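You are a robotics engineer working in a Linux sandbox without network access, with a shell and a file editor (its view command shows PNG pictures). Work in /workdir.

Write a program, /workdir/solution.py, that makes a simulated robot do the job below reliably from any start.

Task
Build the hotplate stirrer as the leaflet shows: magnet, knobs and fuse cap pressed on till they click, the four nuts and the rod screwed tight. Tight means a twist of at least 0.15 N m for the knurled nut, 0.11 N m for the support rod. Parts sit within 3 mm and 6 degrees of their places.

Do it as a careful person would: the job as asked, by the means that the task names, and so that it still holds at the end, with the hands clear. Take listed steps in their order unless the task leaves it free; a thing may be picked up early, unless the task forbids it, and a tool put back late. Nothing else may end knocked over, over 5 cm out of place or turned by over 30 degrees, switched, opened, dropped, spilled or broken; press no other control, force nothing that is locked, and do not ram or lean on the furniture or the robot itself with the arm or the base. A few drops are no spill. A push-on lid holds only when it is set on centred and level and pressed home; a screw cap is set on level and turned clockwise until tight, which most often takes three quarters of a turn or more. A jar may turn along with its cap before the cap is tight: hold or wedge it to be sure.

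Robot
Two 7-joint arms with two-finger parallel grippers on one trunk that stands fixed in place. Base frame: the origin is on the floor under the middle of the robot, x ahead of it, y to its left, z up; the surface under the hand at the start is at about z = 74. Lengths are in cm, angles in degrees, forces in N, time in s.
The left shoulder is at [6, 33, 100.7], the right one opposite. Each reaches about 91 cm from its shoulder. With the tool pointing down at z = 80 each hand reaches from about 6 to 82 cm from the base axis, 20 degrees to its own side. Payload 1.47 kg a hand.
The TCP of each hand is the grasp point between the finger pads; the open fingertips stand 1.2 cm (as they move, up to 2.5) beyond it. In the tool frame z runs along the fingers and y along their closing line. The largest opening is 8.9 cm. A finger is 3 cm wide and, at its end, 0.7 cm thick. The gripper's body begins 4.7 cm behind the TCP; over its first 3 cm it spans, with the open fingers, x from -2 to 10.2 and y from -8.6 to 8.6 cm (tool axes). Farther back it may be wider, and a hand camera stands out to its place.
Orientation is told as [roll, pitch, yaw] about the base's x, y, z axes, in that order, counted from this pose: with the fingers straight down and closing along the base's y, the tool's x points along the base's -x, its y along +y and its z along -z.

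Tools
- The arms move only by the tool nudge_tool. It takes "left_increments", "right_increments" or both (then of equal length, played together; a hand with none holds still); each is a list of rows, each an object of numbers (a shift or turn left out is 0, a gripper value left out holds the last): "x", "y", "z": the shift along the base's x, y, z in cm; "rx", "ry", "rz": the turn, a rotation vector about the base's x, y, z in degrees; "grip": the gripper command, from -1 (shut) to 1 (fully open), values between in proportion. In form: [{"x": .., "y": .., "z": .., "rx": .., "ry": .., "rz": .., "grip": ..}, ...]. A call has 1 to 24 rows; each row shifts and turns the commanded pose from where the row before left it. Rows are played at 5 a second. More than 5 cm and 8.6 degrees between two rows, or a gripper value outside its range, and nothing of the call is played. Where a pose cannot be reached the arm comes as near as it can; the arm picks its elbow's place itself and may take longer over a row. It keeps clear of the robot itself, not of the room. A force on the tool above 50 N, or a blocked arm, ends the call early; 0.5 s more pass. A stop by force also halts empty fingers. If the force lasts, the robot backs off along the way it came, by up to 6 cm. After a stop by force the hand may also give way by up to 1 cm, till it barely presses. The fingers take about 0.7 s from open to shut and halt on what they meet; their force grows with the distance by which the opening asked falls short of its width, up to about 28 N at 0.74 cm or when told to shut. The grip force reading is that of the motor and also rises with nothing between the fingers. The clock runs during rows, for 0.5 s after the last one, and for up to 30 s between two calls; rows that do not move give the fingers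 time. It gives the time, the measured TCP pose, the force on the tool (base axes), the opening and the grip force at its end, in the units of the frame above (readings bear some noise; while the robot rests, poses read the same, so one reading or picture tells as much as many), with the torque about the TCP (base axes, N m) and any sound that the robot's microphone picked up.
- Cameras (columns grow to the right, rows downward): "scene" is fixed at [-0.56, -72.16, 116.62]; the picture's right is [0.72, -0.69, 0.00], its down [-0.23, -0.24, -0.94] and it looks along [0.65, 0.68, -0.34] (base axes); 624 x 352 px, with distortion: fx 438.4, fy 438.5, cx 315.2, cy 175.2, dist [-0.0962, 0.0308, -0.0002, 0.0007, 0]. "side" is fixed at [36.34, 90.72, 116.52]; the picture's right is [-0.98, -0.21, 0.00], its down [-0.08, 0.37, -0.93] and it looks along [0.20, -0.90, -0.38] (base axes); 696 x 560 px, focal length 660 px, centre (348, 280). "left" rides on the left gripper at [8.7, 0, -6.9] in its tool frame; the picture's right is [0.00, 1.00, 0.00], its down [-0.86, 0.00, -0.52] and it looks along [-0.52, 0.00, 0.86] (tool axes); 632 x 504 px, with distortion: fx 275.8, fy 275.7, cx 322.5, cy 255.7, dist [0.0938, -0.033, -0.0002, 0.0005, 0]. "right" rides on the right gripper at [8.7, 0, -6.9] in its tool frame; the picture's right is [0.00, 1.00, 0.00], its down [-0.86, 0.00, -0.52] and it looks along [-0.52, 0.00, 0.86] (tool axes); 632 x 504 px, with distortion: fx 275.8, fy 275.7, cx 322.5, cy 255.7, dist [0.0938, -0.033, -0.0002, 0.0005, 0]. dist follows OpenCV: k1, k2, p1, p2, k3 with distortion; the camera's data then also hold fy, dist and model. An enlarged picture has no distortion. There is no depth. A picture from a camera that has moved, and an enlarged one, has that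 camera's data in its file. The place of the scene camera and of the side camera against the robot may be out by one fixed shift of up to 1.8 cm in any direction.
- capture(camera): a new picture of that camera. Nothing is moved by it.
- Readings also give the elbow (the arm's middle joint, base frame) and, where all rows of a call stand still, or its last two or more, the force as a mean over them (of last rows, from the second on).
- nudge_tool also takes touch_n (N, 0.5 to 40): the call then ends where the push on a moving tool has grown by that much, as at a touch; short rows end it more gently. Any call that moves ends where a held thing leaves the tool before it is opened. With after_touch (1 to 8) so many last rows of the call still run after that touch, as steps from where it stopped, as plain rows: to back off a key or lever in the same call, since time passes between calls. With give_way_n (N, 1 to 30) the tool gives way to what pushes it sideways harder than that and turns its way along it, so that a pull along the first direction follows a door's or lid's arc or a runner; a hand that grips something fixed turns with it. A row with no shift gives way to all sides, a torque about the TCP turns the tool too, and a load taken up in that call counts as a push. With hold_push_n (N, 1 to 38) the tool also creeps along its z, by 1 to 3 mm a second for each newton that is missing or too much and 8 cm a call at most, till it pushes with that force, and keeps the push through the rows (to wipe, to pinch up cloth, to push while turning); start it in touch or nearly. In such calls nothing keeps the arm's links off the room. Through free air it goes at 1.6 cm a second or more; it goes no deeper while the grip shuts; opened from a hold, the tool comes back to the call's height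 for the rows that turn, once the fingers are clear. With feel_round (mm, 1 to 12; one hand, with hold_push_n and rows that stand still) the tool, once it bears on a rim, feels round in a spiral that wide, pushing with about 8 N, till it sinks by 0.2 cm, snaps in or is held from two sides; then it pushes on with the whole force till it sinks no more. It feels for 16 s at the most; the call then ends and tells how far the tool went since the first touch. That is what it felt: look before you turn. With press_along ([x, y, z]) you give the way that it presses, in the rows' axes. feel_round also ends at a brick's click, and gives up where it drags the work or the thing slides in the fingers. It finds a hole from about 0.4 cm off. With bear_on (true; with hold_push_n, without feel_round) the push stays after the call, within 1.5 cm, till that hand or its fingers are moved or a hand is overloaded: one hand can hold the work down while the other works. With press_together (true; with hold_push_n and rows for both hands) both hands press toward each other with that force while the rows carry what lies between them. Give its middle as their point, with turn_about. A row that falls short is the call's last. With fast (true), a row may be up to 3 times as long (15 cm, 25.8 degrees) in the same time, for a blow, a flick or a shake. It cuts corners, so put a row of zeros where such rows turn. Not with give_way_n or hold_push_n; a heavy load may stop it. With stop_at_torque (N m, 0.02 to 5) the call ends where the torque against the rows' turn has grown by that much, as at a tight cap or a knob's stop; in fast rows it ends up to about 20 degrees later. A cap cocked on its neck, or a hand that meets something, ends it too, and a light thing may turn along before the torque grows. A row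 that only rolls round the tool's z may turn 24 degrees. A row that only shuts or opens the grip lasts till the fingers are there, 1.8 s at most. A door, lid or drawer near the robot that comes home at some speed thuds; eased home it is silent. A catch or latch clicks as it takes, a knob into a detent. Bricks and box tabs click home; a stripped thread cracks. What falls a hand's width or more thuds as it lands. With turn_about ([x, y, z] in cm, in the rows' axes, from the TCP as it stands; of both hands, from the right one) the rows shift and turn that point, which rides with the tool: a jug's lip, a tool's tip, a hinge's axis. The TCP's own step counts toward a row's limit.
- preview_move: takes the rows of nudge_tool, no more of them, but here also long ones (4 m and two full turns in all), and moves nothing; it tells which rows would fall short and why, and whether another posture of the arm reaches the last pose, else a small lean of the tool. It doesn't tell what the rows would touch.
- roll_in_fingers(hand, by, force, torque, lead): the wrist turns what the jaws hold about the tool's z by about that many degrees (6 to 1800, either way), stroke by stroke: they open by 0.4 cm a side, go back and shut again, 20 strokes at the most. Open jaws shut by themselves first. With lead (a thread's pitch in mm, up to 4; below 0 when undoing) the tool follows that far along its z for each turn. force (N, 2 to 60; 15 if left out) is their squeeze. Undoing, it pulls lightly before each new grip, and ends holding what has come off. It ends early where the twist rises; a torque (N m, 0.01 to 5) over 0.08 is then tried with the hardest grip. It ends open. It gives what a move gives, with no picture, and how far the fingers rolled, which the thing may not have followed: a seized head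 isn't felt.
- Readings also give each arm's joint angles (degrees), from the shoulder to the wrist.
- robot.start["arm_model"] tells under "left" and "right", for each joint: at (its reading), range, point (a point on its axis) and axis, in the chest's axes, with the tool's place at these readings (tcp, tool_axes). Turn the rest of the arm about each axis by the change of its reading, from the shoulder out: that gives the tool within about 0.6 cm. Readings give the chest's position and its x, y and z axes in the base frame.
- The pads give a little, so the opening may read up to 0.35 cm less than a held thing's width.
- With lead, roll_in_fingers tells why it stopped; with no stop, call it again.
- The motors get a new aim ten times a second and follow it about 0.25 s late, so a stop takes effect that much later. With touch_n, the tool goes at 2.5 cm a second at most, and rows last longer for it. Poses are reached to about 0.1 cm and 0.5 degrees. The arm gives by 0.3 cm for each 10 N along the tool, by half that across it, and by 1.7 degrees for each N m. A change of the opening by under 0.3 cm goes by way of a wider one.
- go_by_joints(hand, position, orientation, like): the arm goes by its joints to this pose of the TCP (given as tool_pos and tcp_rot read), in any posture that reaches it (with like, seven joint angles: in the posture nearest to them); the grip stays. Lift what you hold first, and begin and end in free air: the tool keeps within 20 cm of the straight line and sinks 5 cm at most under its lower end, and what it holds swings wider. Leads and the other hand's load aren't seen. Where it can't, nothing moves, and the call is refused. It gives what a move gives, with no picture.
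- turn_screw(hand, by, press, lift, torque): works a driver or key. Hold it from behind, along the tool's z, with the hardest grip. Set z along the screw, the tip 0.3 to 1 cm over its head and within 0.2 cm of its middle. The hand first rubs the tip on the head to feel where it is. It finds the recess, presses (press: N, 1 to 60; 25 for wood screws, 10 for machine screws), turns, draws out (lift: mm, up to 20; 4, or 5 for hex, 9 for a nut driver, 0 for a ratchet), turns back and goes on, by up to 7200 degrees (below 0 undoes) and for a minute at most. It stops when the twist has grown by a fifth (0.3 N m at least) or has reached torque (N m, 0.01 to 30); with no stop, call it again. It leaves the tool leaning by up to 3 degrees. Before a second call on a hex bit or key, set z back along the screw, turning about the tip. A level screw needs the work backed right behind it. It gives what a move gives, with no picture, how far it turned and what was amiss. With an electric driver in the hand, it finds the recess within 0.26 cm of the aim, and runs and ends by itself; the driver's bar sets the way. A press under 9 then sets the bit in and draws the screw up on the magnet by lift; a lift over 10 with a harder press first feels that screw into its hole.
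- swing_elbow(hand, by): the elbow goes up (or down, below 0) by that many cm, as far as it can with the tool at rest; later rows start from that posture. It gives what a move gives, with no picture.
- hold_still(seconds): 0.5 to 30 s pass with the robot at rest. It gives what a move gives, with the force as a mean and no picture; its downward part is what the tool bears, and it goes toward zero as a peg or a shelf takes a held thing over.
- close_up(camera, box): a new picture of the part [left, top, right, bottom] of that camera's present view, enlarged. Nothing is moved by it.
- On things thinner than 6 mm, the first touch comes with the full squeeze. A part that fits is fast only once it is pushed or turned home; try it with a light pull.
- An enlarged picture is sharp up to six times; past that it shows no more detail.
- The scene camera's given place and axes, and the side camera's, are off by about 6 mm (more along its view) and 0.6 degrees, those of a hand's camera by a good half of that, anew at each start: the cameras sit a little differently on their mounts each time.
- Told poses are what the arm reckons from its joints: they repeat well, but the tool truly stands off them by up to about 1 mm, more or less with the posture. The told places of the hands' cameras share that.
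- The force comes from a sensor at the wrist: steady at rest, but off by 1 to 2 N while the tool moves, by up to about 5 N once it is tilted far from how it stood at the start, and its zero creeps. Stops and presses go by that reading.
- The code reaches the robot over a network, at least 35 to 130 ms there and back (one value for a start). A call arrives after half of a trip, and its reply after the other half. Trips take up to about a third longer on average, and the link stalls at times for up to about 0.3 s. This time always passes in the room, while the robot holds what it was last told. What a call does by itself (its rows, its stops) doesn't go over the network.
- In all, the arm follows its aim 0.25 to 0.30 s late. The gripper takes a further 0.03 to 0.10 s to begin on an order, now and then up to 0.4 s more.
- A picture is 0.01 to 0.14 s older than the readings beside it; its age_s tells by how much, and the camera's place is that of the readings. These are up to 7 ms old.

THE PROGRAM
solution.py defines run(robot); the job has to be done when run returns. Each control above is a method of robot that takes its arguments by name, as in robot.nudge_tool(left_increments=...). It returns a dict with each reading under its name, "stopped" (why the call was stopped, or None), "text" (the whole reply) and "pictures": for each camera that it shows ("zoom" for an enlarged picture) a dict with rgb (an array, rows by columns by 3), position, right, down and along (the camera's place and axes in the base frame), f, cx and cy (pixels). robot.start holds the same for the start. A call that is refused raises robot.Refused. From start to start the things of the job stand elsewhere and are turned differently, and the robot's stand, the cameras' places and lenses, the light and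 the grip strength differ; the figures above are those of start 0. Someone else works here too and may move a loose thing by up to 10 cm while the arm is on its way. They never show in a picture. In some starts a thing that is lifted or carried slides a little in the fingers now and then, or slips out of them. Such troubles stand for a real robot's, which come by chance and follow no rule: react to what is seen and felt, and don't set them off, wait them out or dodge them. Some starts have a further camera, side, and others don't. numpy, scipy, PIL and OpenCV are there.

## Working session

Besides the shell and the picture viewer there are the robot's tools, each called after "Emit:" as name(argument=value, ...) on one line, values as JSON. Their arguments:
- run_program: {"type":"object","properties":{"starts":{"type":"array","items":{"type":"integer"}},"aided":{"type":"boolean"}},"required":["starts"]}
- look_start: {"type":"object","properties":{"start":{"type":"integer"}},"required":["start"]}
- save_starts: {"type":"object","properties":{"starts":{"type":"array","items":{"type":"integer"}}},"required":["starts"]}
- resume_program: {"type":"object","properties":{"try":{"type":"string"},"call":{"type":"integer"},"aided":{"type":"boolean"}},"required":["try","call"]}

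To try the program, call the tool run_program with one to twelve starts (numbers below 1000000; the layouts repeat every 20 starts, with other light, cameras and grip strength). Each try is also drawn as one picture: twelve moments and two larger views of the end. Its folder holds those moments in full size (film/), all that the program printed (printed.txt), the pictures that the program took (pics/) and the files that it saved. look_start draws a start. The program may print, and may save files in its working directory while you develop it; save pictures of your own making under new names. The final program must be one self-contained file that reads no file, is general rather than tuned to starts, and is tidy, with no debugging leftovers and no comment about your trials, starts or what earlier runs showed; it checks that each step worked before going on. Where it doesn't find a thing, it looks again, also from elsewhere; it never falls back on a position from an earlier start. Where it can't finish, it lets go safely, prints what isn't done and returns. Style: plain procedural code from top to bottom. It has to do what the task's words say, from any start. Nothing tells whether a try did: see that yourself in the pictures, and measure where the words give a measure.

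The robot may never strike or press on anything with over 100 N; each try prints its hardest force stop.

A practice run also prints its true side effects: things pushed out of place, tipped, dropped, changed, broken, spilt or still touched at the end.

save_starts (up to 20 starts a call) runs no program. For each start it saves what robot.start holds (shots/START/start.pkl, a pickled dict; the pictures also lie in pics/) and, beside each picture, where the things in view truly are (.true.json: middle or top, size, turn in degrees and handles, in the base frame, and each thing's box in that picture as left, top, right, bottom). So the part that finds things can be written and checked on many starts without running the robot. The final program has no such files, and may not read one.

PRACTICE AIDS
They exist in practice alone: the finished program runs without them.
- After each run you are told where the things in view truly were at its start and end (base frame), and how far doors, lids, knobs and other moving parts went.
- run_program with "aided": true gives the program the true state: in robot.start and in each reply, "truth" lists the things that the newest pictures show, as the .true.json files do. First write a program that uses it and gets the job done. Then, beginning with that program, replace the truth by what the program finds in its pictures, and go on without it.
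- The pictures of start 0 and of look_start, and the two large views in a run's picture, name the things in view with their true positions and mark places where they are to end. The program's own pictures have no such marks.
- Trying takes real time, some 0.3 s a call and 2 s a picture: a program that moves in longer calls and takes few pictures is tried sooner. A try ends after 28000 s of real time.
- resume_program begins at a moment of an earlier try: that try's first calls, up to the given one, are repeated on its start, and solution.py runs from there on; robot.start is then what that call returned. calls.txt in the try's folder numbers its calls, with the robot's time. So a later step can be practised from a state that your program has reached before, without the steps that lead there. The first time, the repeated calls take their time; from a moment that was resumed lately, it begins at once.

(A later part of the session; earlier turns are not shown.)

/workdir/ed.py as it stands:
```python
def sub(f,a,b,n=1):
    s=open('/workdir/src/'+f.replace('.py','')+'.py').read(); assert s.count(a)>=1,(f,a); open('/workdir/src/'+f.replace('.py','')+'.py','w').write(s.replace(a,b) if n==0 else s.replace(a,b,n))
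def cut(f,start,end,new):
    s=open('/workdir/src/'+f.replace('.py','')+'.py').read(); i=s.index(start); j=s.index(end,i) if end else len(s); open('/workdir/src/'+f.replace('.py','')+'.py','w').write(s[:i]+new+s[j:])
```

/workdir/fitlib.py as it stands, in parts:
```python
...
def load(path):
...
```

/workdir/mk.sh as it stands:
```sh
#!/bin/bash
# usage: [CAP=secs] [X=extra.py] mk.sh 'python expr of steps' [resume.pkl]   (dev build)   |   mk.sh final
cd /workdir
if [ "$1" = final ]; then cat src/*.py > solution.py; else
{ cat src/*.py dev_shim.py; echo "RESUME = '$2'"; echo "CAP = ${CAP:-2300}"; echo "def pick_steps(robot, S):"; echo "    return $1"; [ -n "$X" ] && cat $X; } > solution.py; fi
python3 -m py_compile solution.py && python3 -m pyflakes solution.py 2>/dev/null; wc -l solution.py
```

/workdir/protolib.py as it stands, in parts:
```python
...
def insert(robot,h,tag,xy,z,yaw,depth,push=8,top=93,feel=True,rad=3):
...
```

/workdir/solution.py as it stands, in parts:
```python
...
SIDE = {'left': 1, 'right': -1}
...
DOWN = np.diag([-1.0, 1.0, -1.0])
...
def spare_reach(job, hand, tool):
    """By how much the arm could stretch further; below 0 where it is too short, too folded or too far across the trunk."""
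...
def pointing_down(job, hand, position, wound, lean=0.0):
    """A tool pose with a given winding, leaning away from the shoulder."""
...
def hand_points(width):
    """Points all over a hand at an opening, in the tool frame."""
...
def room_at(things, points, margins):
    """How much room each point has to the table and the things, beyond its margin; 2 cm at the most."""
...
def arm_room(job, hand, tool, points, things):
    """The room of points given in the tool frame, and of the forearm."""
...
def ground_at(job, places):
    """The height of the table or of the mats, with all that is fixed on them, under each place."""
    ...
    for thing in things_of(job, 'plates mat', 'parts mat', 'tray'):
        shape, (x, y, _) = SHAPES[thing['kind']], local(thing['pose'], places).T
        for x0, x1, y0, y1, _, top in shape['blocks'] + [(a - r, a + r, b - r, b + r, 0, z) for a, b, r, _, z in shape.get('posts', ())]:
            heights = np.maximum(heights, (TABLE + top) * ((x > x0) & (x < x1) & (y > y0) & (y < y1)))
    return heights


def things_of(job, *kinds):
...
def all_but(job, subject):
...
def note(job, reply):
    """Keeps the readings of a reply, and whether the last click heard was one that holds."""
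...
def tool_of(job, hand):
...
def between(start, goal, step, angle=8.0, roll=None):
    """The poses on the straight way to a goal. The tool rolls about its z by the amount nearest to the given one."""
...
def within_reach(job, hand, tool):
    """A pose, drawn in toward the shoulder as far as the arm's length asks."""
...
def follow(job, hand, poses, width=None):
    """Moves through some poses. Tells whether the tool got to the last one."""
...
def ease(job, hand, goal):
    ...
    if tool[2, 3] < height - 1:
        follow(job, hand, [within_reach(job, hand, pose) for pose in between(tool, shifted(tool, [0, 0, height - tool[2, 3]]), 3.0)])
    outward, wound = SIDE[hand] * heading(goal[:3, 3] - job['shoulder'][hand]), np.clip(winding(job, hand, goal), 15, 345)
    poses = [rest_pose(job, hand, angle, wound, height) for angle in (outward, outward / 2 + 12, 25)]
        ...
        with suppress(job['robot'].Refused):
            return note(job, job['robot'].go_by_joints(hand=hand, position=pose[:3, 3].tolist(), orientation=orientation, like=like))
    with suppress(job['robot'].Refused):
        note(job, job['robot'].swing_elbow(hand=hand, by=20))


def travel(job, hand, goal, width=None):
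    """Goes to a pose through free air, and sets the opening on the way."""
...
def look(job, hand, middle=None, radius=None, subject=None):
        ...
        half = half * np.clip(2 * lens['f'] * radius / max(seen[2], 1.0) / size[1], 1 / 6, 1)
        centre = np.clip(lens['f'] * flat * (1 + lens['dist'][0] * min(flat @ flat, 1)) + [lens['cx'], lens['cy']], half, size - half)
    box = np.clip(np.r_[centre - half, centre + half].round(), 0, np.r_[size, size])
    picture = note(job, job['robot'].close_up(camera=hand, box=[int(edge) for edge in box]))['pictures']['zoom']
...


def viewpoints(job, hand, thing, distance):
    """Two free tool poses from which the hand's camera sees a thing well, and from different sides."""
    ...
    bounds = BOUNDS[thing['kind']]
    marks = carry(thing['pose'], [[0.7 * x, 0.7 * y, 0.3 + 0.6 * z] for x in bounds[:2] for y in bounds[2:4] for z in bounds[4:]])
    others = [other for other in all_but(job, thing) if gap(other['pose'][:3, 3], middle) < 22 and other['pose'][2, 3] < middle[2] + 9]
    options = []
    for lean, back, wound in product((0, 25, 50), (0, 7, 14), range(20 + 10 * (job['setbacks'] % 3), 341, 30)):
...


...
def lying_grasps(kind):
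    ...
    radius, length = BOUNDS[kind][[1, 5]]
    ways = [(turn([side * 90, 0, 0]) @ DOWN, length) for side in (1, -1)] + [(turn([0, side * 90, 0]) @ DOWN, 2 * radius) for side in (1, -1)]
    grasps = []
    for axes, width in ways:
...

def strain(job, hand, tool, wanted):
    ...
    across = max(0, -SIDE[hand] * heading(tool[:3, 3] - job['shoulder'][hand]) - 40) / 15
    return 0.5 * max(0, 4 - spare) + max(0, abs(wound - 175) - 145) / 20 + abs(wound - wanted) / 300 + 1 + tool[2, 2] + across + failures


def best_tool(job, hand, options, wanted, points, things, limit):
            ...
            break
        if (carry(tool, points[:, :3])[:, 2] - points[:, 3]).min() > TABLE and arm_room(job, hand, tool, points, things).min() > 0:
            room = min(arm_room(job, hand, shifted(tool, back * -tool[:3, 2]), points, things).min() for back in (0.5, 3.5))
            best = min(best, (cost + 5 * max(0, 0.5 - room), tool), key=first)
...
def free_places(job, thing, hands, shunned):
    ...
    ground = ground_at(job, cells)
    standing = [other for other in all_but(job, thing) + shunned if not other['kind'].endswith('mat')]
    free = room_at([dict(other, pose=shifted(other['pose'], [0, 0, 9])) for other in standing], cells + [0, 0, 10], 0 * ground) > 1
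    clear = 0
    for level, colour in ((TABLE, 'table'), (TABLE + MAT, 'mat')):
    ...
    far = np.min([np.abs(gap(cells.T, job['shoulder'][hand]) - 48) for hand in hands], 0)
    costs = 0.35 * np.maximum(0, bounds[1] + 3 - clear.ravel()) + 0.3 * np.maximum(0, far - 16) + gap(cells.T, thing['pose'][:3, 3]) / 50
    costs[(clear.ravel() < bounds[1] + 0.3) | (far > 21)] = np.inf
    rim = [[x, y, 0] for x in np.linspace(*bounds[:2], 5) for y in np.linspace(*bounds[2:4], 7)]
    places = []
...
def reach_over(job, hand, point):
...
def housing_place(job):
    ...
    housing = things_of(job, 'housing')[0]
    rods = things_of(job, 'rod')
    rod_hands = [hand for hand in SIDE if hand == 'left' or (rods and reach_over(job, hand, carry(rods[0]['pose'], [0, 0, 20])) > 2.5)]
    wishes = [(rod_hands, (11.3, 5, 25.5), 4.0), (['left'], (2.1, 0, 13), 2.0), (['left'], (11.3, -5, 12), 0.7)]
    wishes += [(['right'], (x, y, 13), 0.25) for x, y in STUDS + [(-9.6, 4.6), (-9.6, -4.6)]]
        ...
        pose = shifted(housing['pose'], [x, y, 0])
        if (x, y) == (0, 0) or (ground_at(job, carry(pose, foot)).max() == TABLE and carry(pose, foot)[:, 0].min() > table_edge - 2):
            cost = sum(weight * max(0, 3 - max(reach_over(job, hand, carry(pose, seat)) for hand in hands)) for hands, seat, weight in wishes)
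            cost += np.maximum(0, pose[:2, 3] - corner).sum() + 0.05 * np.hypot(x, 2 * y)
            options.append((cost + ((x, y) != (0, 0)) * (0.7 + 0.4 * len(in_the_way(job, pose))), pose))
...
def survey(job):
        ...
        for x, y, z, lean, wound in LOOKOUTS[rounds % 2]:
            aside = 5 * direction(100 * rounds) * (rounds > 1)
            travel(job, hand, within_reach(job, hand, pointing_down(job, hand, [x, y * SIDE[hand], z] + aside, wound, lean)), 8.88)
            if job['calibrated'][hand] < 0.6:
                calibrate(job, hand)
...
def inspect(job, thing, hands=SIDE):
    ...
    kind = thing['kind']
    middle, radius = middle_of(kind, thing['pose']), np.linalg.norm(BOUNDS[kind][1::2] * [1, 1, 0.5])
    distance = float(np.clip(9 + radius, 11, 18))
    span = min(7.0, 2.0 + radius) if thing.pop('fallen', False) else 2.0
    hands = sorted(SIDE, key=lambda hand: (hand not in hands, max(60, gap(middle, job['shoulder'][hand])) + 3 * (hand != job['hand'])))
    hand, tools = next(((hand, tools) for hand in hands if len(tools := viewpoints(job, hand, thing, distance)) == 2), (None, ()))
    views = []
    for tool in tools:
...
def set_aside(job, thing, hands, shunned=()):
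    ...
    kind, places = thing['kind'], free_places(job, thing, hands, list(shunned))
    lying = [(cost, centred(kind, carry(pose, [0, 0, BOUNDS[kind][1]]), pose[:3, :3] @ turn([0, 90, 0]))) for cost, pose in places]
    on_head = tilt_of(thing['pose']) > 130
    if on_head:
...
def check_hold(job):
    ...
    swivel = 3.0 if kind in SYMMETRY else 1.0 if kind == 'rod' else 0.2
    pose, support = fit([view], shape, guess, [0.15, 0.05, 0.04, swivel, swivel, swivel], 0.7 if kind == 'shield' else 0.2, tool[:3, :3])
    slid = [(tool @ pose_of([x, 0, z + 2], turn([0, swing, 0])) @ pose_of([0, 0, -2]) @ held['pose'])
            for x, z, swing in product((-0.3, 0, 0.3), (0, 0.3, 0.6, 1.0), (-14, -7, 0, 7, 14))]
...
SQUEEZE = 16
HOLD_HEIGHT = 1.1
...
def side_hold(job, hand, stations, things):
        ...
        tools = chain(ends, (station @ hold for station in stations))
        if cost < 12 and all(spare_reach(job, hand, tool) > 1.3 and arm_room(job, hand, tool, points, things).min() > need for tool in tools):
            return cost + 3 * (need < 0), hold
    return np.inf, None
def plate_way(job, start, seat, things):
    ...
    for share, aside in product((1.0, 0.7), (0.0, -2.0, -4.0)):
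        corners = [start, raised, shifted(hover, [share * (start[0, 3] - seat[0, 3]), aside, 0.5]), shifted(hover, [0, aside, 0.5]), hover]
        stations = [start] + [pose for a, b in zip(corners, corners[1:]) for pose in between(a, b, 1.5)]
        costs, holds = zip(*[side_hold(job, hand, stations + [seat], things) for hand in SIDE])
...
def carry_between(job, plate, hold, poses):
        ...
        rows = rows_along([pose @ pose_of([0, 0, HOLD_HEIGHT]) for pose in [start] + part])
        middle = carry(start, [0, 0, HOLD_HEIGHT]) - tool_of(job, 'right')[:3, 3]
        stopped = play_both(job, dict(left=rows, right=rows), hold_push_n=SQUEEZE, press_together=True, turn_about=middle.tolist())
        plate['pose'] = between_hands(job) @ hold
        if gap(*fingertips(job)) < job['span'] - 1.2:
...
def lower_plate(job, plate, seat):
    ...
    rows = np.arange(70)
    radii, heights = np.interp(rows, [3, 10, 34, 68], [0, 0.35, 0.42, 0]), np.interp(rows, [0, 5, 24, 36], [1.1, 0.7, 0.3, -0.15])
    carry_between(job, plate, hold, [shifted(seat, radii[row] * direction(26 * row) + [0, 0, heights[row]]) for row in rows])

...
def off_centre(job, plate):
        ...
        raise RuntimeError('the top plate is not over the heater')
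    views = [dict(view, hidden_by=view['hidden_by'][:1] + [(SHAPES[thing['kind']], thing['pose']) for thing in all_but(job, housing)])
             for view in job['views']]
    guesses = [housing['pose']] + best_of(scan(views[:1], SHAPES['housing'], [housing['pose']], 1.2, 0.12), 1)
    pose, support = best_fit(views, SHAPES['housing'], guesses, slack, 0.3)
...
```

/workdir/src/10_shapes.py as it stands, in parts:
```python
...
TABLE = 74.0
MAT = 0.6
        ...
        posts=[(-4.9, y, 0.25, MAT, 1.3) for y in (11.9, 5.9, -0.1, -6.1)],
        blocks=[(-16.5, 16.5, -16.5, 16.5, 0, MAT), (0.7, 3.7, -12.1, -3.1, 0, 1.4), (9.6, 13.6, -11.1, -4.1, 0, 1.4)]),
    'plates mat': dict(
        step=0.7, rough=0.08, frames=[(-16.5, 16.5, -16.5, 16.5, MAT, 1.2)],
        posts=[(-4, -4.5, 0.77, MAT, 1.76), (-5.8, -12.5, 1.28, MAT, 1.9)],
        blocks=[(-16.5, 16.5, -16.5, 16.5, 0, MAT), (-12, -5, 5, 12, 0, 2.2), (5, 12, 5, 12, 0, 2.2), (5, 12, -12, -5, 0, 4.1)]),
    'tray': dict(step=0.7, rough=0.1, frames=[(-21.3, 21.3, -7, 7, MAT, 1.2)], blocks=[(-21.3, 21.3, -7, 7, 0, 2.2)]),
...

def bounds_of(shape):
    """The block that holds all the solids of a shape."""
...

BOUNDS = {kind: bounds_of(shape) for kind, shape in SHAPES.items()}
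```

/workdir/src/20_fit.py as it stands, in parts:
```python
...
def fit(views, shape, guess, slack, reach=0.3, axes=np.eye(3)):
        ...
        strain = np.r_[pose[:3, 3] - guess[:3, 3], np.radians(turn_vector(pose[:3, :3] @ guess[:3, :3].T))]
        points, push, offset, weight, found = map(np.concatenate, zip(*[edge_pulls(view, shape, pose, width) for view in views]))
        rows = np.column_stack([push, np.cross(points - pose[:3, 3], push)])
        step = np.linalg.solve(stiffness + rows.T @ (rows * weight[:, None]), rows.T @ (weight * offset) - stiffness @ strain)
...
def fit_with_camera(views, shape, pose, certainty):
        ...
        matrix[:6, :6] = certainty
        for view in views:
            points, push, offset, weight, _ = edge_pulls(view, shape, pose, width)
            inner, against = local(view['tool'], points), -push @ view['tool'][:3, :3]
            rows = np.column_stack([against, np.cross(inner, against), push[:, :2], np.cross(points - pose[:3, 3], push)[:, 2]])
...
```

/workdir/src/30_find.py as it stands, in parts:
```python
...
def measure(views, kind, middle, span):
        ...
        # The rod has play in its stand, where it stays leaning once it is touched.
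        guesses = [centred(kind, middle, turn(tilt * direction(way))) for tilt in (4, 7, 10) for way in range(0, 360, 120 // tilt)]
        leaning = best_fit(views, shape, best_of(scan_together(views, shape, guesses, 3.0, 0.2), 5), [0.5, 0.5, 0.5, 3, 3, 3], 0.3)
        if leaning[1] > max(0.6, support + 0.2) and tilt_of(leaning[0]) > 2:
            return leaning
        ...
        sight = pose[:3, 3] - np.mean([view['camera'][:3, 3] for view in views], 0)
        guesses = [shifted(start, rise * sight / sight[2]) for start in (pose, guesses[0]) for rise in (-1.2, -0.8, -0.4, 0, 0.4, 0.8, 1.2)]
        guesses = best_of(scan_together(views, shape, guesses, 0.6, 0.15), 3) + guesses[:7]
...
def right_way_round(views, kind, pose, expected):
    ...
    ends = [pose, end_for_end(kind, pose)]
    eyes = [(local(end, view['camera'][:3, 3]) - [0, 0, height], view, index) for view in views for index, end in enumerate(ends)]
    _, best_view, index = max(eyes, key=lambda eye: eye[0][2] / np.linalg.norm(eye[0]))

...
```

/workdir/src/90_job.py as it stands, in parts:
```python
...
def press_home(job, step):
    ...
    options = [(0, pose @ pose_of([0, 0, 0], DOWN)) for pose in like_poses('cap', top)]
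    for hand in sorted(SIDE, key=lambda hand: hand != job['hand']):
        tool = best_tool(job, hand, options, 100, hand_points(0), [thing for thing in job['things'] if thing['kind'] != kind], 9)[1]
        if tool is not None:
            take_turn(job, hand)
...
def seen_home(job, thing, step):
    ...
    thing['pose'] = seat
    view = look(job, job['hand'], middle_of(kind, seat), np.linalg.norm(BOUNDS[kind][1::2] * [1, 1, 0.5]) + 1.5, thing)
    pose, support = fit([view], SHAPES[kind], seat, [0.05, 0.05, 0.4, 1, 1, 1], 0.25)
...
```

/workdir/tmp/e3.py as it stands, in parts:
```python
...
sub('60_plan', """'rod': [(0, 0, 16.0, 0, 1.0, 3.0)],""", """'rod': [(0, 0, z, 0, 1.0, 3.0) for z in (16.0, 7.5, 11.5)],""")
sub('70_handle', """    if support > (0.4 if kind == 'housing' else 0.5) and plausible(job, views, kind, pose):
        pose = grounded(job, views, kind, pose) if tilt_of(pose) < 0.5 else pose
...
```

```bash
cd /workdir; cat > tmp/e4.py <<'E'
import sys; sys.path.insert(0,'/workdir')
from ed import *
sub('10_shapes', "blocks=[(-16.5, 16.5, -16.5, 16.5, 0, MAT), (-12, -5, 5, 12, 0, 2.2), (5, 12, 5, 12, 0, 2.2), (5, 12, -12, -5, 0, 4.1)]),",
    "blocks=[(-16.5, 16.5, -16.5, 16.5, 0, MAT),\n                (-12, -5, 5, 12, 0, 2.2), (5, 12, 5, 12, 0, 2.2), (5, 12, -12, -5, 0, 4.1)]),")
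cut('10_shapes', 'def bounds_of(', 'BOUNDS = ', '''def blocks_of(shape):
    """The blocks of a shape, and a block round each of its posts."""
    return shape.get('blocks', []) + [(x - r, x + r, y - r, y + r, z0, z1) for x, y, r, z0, z1 in shape.get('posts', [])]


def bounds_of(shape):
    """The block that holds all the solids of a shape."""
    return np.where([1, 0, 1, 0, 1, 0], np.min(blocks_of(shape), 0), np.max(blocks_of(shape), 0))


''')
s=open('/workdir/src/10_shapes.py').read().rstrip('\n')
open('/workdir/src/10_shapes.py','w').write(s+"\n# The radius of the ball that holds each kind.\nRADIUS = {kind: np.linalg.norm(bounds[1::2] * [1, 1, 0.5]) for kind, bounds in BOUNDS.items()}\n\n")
sub('20_fit', "        points, push, offset, weight, found = map(np.concatenate, zip(*[edge_pulls(view, shape, pose, width) for view in views]))\n",
    "        pulls = [edge_pulls(view, shape, pose, width) for view in views]\n        points, push, offset, weight, found = map(np.concatenate, zip(*pulls))\n")
sub('20_fit', """        for view in views:
            view['camera'] = view['tool'] @ pose_of(step[:3], turn(np.degrees(step[3:6]))) @ np.linalg.solve(view['tool'], view['camera'])
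""", """        reseat = pose_of(step[:3], turn(np.degrees(step[3:6])))
        for view in views:
            view['camera'] = view['tool'] @ reseat @ np.linalg.solve(view['tool'], view['camera'])
""")
sub('30_find', """        guesses = [centred(kind, middle, turn(tilt * direction(way))) for tilt in (4, 7, 10) for way in range(0, 360, 120 // tilt)]
        leaning = best_fit(views, shape, best_of(scan_together(views, shape, guesses, 3.0, 0.2), 5), [0.5, 0.5, 0.5, 3, 3, 3], 0.3)
""", """        leans = [turn(tilt * direction(way)) for tilt in (4, 7, 10) for way in range(0, 360, 120 // tilt)]
        guesses = best_of(scan_together(views, shape, [centred(kind, middle, axes) for axes in leans], 3.0, 0.2), 5)
        leaning = best_fit(views, shape, guesses, [0.5, 0.5, 0.5, 3, 3, 3], 0.3)
""")
sub('30_find', "for rise in (-1.2, -0.8, -0.4, 0, 0.4, 0.8, 1.2)]", "for rise in np.linspace(-1.2, 1.2, 7)]")
sub('30_find', """    eyes = [(local(end, view['camera'][:3, 3]) - [0, 0, height], view, index) for view in views for index, end in enumerate(ends)]
""", """    eyes = [(local(ends[index], view['camera'][:3, 3]) - [0, 0, height], view, index) for view in views for index in (0, 1)]
""")
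sub('40_room', """        shape, (x, y, _) = SHAPES[thing['kind']], local(thing['pose'], places).T
        for x0, x1, y0, y1, _, top in shape['blocks'] + [(a - r, a + r, b - r, b + r, 0, z) for a, b, r, _, z in shape.get('posts', ())]:
""", """        x, y, _ = local(thing['pose'], places).T
        for x0, x1, y0, y1, _, top in blocks_of(SHAPES[thing['kind']]):
""")
sub('50_move', """        follow(job, hand, [within_reach(job, hand, pose) for pose in between(tool, shifted(tool, [0, 0, height - tool[2, 3]]), 3.0)])
""", """        raised = shifted(tool, [0, 0, height - tool[2, 3]])
        follow(job, hand, [within_reach(job, hand, pose) for pose in between(tool, raised, 3.0)])
""")
sub('50_move', """            return note(job, job['robot'].go_by_joints(hand=hand, position=pose[:3, 3].tolist(), orientation=orientation, like=like))
""", """            note(job, job['robot'].go_by_joints(hand=hand, position=pose[:3, 3].tolist(), orientation=orientation, like=like))
            return
""")
sub('50_move', """        centre = np.clip(lens['f'] * flat * (1 + lens['dist'][0] * min(flat @ flat, 1)) + [lens['cx'], lens['cy']], half, size - half)
""", """        pixel = lens['f'] * flat * (1 + lens['dist'][0] * min(flat @ flat, 1)) + [lens['cx'], lens['cy']]
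        centre = np.clip(pixel, half, size - half)
""")
sub('50_move', """    marks = carry(thing['pose'], [[0.7 * x, 0.7 * y, 0.3 + 0.6 * z] for x in bounds[:2] for y in bounds[2:4] for z in bounds[4:]])
    others = [other for other in all_but(job, thing) if gap(other['pose'][:3, 3], middle) < 22 and other['pose'][2, 3] < middle[2] + 9]
""", """    marks = carry(thing['pose'], [[0.7 * x, 0.7 * y, 0.3 + 0.6 * z] for x, y, z in product(*bounds.reshape(3, 2))])
    others = [other for other in all_but(job, thing)
              if gap(other['pose'][:3, 3], middle) < 22 and other['pose'][2, 3] < middle[2] + 9]
""")
sub('60_plan', """    ways = [(turn([side * 90, 0, 0]) @ DOWN, length) for side in (1, -1)] + [(turn([0, side * 90, 0]) @ DOWN, 2 * radius) for side in (1, -1)]
""", """    ways = [(turn([angle, 0, 0]) @ DOWN, length) for angle in (90, -90)]
    ways += [(turn([0, angle, 0]) @ DOWN, 2 * radius) for angle in (90, -90)]
""")
sub('60_plan', """    return 0.5 * max(0, 4 - spare) + max(0, abs(wound - 175) - 145) / 20 + abs(wound - wanted) / 300 + 1 + tool[2, 2] + across + failures
""", """    twisted = max(0, abs(wound - 175) - 145) / 20 + abs(wound - wanted) / 300
    return 0.5 * max(0, 4 - spare) + 1 + tool[2, 2] + twisted + across + failures
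""")
sub('60_plan', """        if (carry(tool, points[:, :3])[:, 2] - points[:, 3]).min() > TABLE and arm_room(job, hand, tool, points, things).min() > 0:
""", """        lowest = (carry(tool, points[:, :3])[:, 2] - points[:, 3]).min()
        if lowest > TABLE and arm_room(job, hand, tool, points, things).min() > 0:
""")
sub('60_plan', """    standing = [other for other in all_but(job, thing) + shunned if not other['kind'].endswith('mat')]
    free = room_at([dict(other, pose=shifted(other['pose'], [0, 0, 9])) for other in standing], cells + [0, 0, 10], 0 * ground) > 1
""", """    raised = [dict(other, pose=shifted(other['pose'], [0, 0, 9])) for other in all_but(job, thing) + shunned
              if not other['kind'].endswith('mat')]
    free = room_at(raised, cells + [0, 0, 10], 0 * ground) > 1
""")
sub('60_plan', """    costs = 0.35 * np.maximum(0, bounds[1] + 3 - clear.ravel()) + 0.3 * np.maximum(0, far - 16) + gap(cells.T, thing['pose'][:3, 3]) / 50
""", """    costs = 0.35 * np.maximum(0, bounds[1] + 3 - clear.ravel()) + 0.3 * np.maximum(0, far - 16)
    costs += gap(cells.T, thing['pose'][:3, 3]) / 50
""")
sub('60_plan', """    rods = things_of(job, 'rod')
    rod_hands = [hand for hand in SIDE if hand == 'left' or (rods and reach_over(job, hand, carry(rods[0]['pose'], [0, 0, 20])) > 2.5)]
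""", """    rod_hands = ['left'] + ['right' for rod in things_of(job, 'rod') if reach_over(job, 'right', carry(rod['pose'], [0, 0, 20])) > 2.5]
""".replace("""    rod_hands = ['left'] + ['right' for rod in things_of(job, 'rod') if reach_over(job, 'right', carry(rod['pose'], [0, 0, 20])) > 2.5]
""", """    both = any(reach_over(job, 'right', carry(rod['pose'], [0, 0, 20])) > 2.5 for rod in things_of(job, 'rod'))
"""))
sub('60_plan', "wishes = [(rod_hands, (11.3, 5, 25.5), 4.0),", "wishes = [(SIDE if both else ['left'], (11.3, 5, 25.5), 4.0),")
sub('60_plan', """        if (x, y) == (0, 0) or (ground_at(job, carry(pose, foot)).max() == TABLE and carry(pose, foot)[:, 0].min() > table_edge - 2):
            cost = sum(weight * max(0, 3 - max(reach_over(job, hand, carry(pose, seat)) for hand in hands)) for hands, seat, weight in wishes)
""", """        under = carry(pose, foot)
        if (x, y) == (0, 0) or (ground_at(job, under).max() == TABLE and under[:, 0].min() > table_edge - 2):
            cost = sum(weight * max(0, 3 - max(reach_over(job, hand, carry(pose, seat)) for hand in hands))
                       for hands, seat, weight in wishes)
""")
sub('70_handle', """            aside = 5 * direction(100 * rounds) * (rounds > 1)
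            travel(job, hand, within_reach(job, hand, pointing_down(job, hand, [x, y * SIDE[hand], z] + aside, wound, lean)), 8.88)
""", """            place = [x, y * SIDE[hand], z] + 5 * direction(100 * rounds) * (rounds > 1)
            travel(job, hand, within_reach(job, hand, pointing_down(job, hand, place, wound, lean)), 8.88)
""")
sub('70_handle', "    middle, radius = middle_of(kind, thing['pose']), np.linalg.norm(BOUNDS[kind][1::2] * [1, 1, 0.5])\n", "    middle, radius = middle_of(kind, thing['pose']), RADIUS[kind]\n")
sub('70_handle', """    hands = sorted(SIDE, key=lambda hand: (hand not in hands, max(60, gap(middle, job['shoulder'][hand])) + 3 * (hand != job['hand'])))
    hand, tools = next(((hand, tools) for hand in hands if len(tools := viewpoints(job, hand, thing, distance)) == 2), (None, ()))
""", """    far = {hand: max(60, gap(middle, job['shoulder'][hand])) + 3 * (hand != job['hand']) for hand in SIDE}
    hands = sorted(SIDE, key=lambda hand: (hand not in hands, far[hand]))
    choices = ((hand, viewpoints(job, hand, thing, distance)) for hand in hands)
    hand, tools = next((choice for choice in choices if len(choice[1]) == 2), (None, ()))
""")
sub('70_handle', """    lying = [(cost, centred(kind, carry(pose, [0, 0, BOUNDS[kind][1]]), pose[:3, :3] @ turn([0, 90, 0]))) for cost, pose in places]
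""", """    lying = [(cost, pose @ centred(kind, np.array([0, 0, BOUNDS[kind][1]]), turn([0, 90, 0]))) for cost, pose in places]
""")
sub('70_handle', "np.linalg.norm(BOUNDS[kind][1::2] * [1, 1, 0.5]) + 1.5", "RADIUS[kind] + 1.5")
sub('90_job', "np.linalg.norm(BOUNDS[kind][1::2] * [1, 1, 0.5]) + 1.5", "RADIUS[kind] + 1.5")
sub('70_handle', """    pose, support = fit([view], shape, guess, [0.15, 0.05, 0.04, swivel, swivel, swivel], 0.7 if kind == 'shield' else 0.2, tool[:3, :3])
""", """    reach = 0.7 if kind == 'shield' else 0.2
    pose, support = fit([view], shape, guess, [0.15, 0.05, 0.04, swivel, swivel, swivel], reach, tool[:3, :3])
""")
sub('80_top', """        if cost < 12 and all(spare_reach(job, hand, tool) > 1.3 and arm_room(job, hand, tool, points, things).min() > need for tool in tools):
""", """        free = (spare_reach(job, hand, tool) > 1.3 and arm_room(job, hand, tool, points, things).min() > need for tool in tools)
        if cost < 12 and all(free):
""")
sub('80_top', """        corners = [start, raised, shifted(hover, [share * (start[0, 3] - seat[0, 3]), aside, 0.5]), shifted(hover, [0, aside, 0.5]), hover]
""", """        behind_seat = share * (start[0, 3] - seat[0, 3])
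        corners = [start, raised, shifted(hover, [behind_seat, aside, 0.5]), shifted(hover, [0, aside, 0.5]), hover]
""")
sub('80_top', """        middle = carry(start, [0, 0, HOLD_HEIGHT]) - tool_of(job, 'right')[:3, 3]
        stopped = play_both(job, dict(left=rows, right=rows), hold_push_n=SQUEEZE, press_together=True, turn_about=middle.tolist())
""", """        middle = (carry(start, [0, 0, HOLD_HEIGHT]) - tool_of(job, 'right')[:3, 3]).tolist()
        stopped = play_both(job, dict(left=rows, right=rows), hold_push_n=SQUEEZE, press_together=True, turn_about=middle)
""")
sub('80_top', """    radii, heights = np.interp(rows, [3, 10, 34, 68], [0, 0.35, 0.42, 0]), np.interp(rows, [0, 5, 24, 36], [1.1, 0.7, 0.3, -0.15])
""", """    radii = np.interp(rows, [3, 10, 34, 68], [0, 0.35, 0.42, 0])
    heights = np.interp(rows, [0, 5, 24, 36], [1.1, 0.7, 0.3, -0.15])
""")
sub('80_top', """    views = [dict(view, hidden_by=view['hidden_by'][:1] + [(SHAPES[thing['kind']], thing['pose']) for thing in all_but(job, housing)])
             for view in job['views']]
""", """    others = [(SHAPES[thing['kind']], thing['pose']) for thing in all_but(job, housing)]
    views = [dict(view, hidden_by=view['hidden_by'][:1] + others) for view in job['views']]
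""")
sub('90_job', """    for hand in sorted(SIDE, key=lambda hand: hand != job['hand']):
        tool = best_tool(job, hand, options, 100, hand_points(0), [thing for thing in job['things'] if thing['kind'] != kind], 9)[1]
""", """    others = [thing for thing in job['things'] if thing['kind'] != kind]
    for hand in sorted(SIDE, key=lambda hand: hand != job['hand']):
        tool = best_tool(job, hand, options, 100, hand_points(0), others, 9)[1]
""")
sub('90_job', "2.11", "SOCKET", 0)
E
python3 tmp/e4.py; awk 'length>128 {print FILENAME":"FNR": "length": "$0}' src/*.py; sed -n 1,14p src/90_job.py; tail -8 src/10_shapes.py | cat -A | cut -c1-100; head -4 src/20_fit.py; tail -3 src/20_fit.py | cut -c1-50; head -4 src/30_find.py | cut -c1-60;  ./mk.sh final; python3 - <<'E'
import re
s=open('/workdir/solution.py').read()
print([ (m.start(), s[m.end():m.end()+50]) for m in re.finditer(r'\n{4,}',s)], [s[m.end()-8:m.end()+70] for m in re.finditer(r'[^\n]\n\n?# ------',s)])
E
```

```text
src/30_find.py:184: 129:         guesses = [shifted(start, rise * sight / sight[2]) for start in (pose, guesses[0]) for rise in np.linspace(-1.2, 1.2, 7)]
src/60_plan.py:150: 129:     wishes = [(SIDE if both else ['left'], (11.3, 5, 25.5), 4.0), (['left'], (2.1, 0, 13), 2.0), (['left'], (11.3, -5, 12), 0.7)]


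# ---------------------------------------------------------------- the job

# The steps in the leaflet's order. Each has a kind, the x, y and z of its foot in the housing once it is home,
# the z at which it first meets its seat, and the force with which it is pushed there.
STEPS = [('fuse', 11.31, -5, 5.8, 8.0, 4), ('board', -9.0, 0, 3.6, 4.5, 6), ('motor', SOCKET, 0, 1.4, 2.3, 8),
         ('cap', 11.31, -5, 7.5, 9.0, 16), ('panel', -8.9, 0, 5.8, 7.4, 5), ('magnet', SOCKET, 0, 4.6, 5.55, 12),
         ('red knob', -9.6, 4.62, 6.2, 7.4, 16), ('blue knob', -9.6, -4.62, 6.2, 7.4, 16),
         ('shield', SOCKET, 0, 5.8, 9.33, 4), *[('spacer', x, y, 5.95, 9.33, 4) for x, y in STUDS],
         ('heater', SOCKET, 0, 7.95, 9.33, 6), *[('nut', x, y, 8.3, 9.33, 4) for x, y in STUDS],
         ('top', SOCKET, 0, TOP_FOOT, 9.33, 4), ('rod', 11.31, 5, 5.8, 7.1, 4)]
CLICKING = ('cap', 'magnet', 'red knob', 'blue knob')

    """The block that holds all the solids of a shape."""$
    return np.where([1, 0, 1, 0, 1, 0], np.min(blocks_of(shape), 0), np.max(blocks_of(shape), 0))$
$
$
BOUNDS = {kind: bounds_of(shape) for kind, shape in SHAPES.items()}$
# The radius of the ball that holds each kind.$
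RADIUS = {kind: np.linalg.norm(bounds[1::2] * [1, 1, 0.5]) for kind, bounds in BOUNDS.items()}$
$

# ---------------------------------------------------------------- poses

def turn(vector):
        shift = np.linalg.solve(matrix, vector) - 
        results.append((np.mean([score for score, 
    return results


# ----------------------------------------------------------

2036 solution.py
[] []
```

```bash
cd /workdir; python3 - <<'E'
from ed import *
sub('30_find', """        guesses = [shifted(start, rise * sight / sight[2]) for start in (pose, guesses[0]) for rise in np.linspace(-1.2, 1.2, 7)]
""", """        guesses = [shifted(start, 0.4 * rise * sight / sight[2]) for start in (pose, guesses[0]) for rise in range(-3, 4)]
""")
sub('60_plan', """    wishes = [(SIDE if both else ['left'], (11.3, 5, 25.5), 4.0), (['left'], (2.1, 0, 13), 2.0), (['left'], (11.3, -5, 12), 0.7)]
""", """    # Each wish has the hands of which one should reach a point of the housing, that point, and a weight.
    wishes = [(SIDE if both else ['left'], (11.3, 5, 25.5), 4.0)]
    wishes += [(['left'], (2.1, 0, 13), 2.0), (['left'], (11.3, -5, 12), 0.7)]
""")
E
cat > tmp/t_eq.py <<'E'
import glob, pickle, numpy as np, sys
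def lib(d):
    g={}; exec(''.join(open(f).read() for f in sorted(glob.glob(d+'/*.py'))), g); return g
A,B=lib('tmp/src_032'),lib('src')
print(all(np.allclose(A['BOUNDS'][k],B['BOUNDS'][k]) for k in A['BOUNDS']))
for r in ('031_start1020','031_start1033','031_start1036'):
    f=sorted(glob.glob(f'runs/{r}/job_*board.pkl'))[0]
    out=[]
    for L in (A,B):
        job=pickle.load(open(f,'rb')); job['robot']=None
        L['things_of'](job,'housing')[0]['pose'][0,3]+=5
        nut=L['things_of'](job,'nut')[0]
        o=[L['housing_place'](job)]+[p for c,p in L['free_places'](job,nut,['right'],[])]+[c for c,p in L['free_places'](job,nut,['right'],[])]+L['viewpoints'](job,'right',nut,11)
        m=L['plan'](job,nut,L['grasps_of']('nut',35,1.2),L['free_places'](job,nut,['right'],[])); o+=[m['cost'],m['take'],m['put']]
        o+=[g['pose'] for g in L['lying_grasps']('nut')]
        out.append(np.concatenate([np.ravel(x) for x in o]))
    print(r,len(out[0]),np.abs(out[0]-out[1]).max())
import fitlib as F
for f in sorted(glob.glob('runs/031_start1020/fits/0[0-3]*.pkl'))[:14]:
    d=F.load(f)
    if d['tag']=='inspect':
        a,b=[L['measure'](d['views'],d['kind'],d['guess'],2.0) for L in (A,B)]
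        print(d['kind'],np.abs(a[0]-b[0]).max(),a[1]-b[1], end='; ')
        if d['kind'] in A['ONE_WAY_UP']: print(np.abs(A['right_way_round'](d['views'],d['kind'],a[0],a[0])-B['right_way_round'](d['views'],d['kind'],a[0],a[0])).max())
        import copy
        x,y=[L['fit_with_camera'](copy.deepcopy(d['views']),L['SHAPES'][d['kind']],a[0],np.eye(6)*1e3)[0] for L in (A,B)]; print(np.abs(x-y).max())
E
PYTHONPATH=/workdir python3 tmp/t_eq.py; CAP=2700 ./mk.sh 'S'; cp -r src tmp/src_034
```

```text
2138 solution.py
Traceback (most recent call last):
  File "/workdir/tmp/t_eq.py", line 4, in <module>
    A,B=lib('tmp/src_032'),lib('src')
        ~~~^^^^^^^^^^^^^^^
  File "/workdir/tmp/t_eq.py", line 3, in lib
    g={}; exec(''.join(open(f).read() for f in sorted(glob.glob(d+'/*.py'))), g); return g
          ~~~~^^^^^^^^^^^^^^^^^^^^^^^^^^^^^^^^^^^^^^^^^^^^^^^^^^^^^^^^^^^^^^^^^^
  File "<string>", line 9, in <module>
ModuleNotFoundError: No module named 'cv2'
```

```bash
cd /workdir; PYTHONPATH=$PYTHONPATH:/workdir python3 tmp/t_eq.py
```

```text
True
031_start1020 1945 0.0
031_start1033 1945 0.0
031_start1036 1945 2.220446049250313e-16
housing 0.0 0.0; 0.0
red knob 0.0 0.0; 0.0
0.0
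spacer 0.0 0.0; 0.0
housing 0.0 0.0; 0.0
housing 0.0 0.0; 0.0
fuse 0.0 0.0; 0.0
board 0.0 0.0; 0.0
motor 0.0 0.0; 0.0
```

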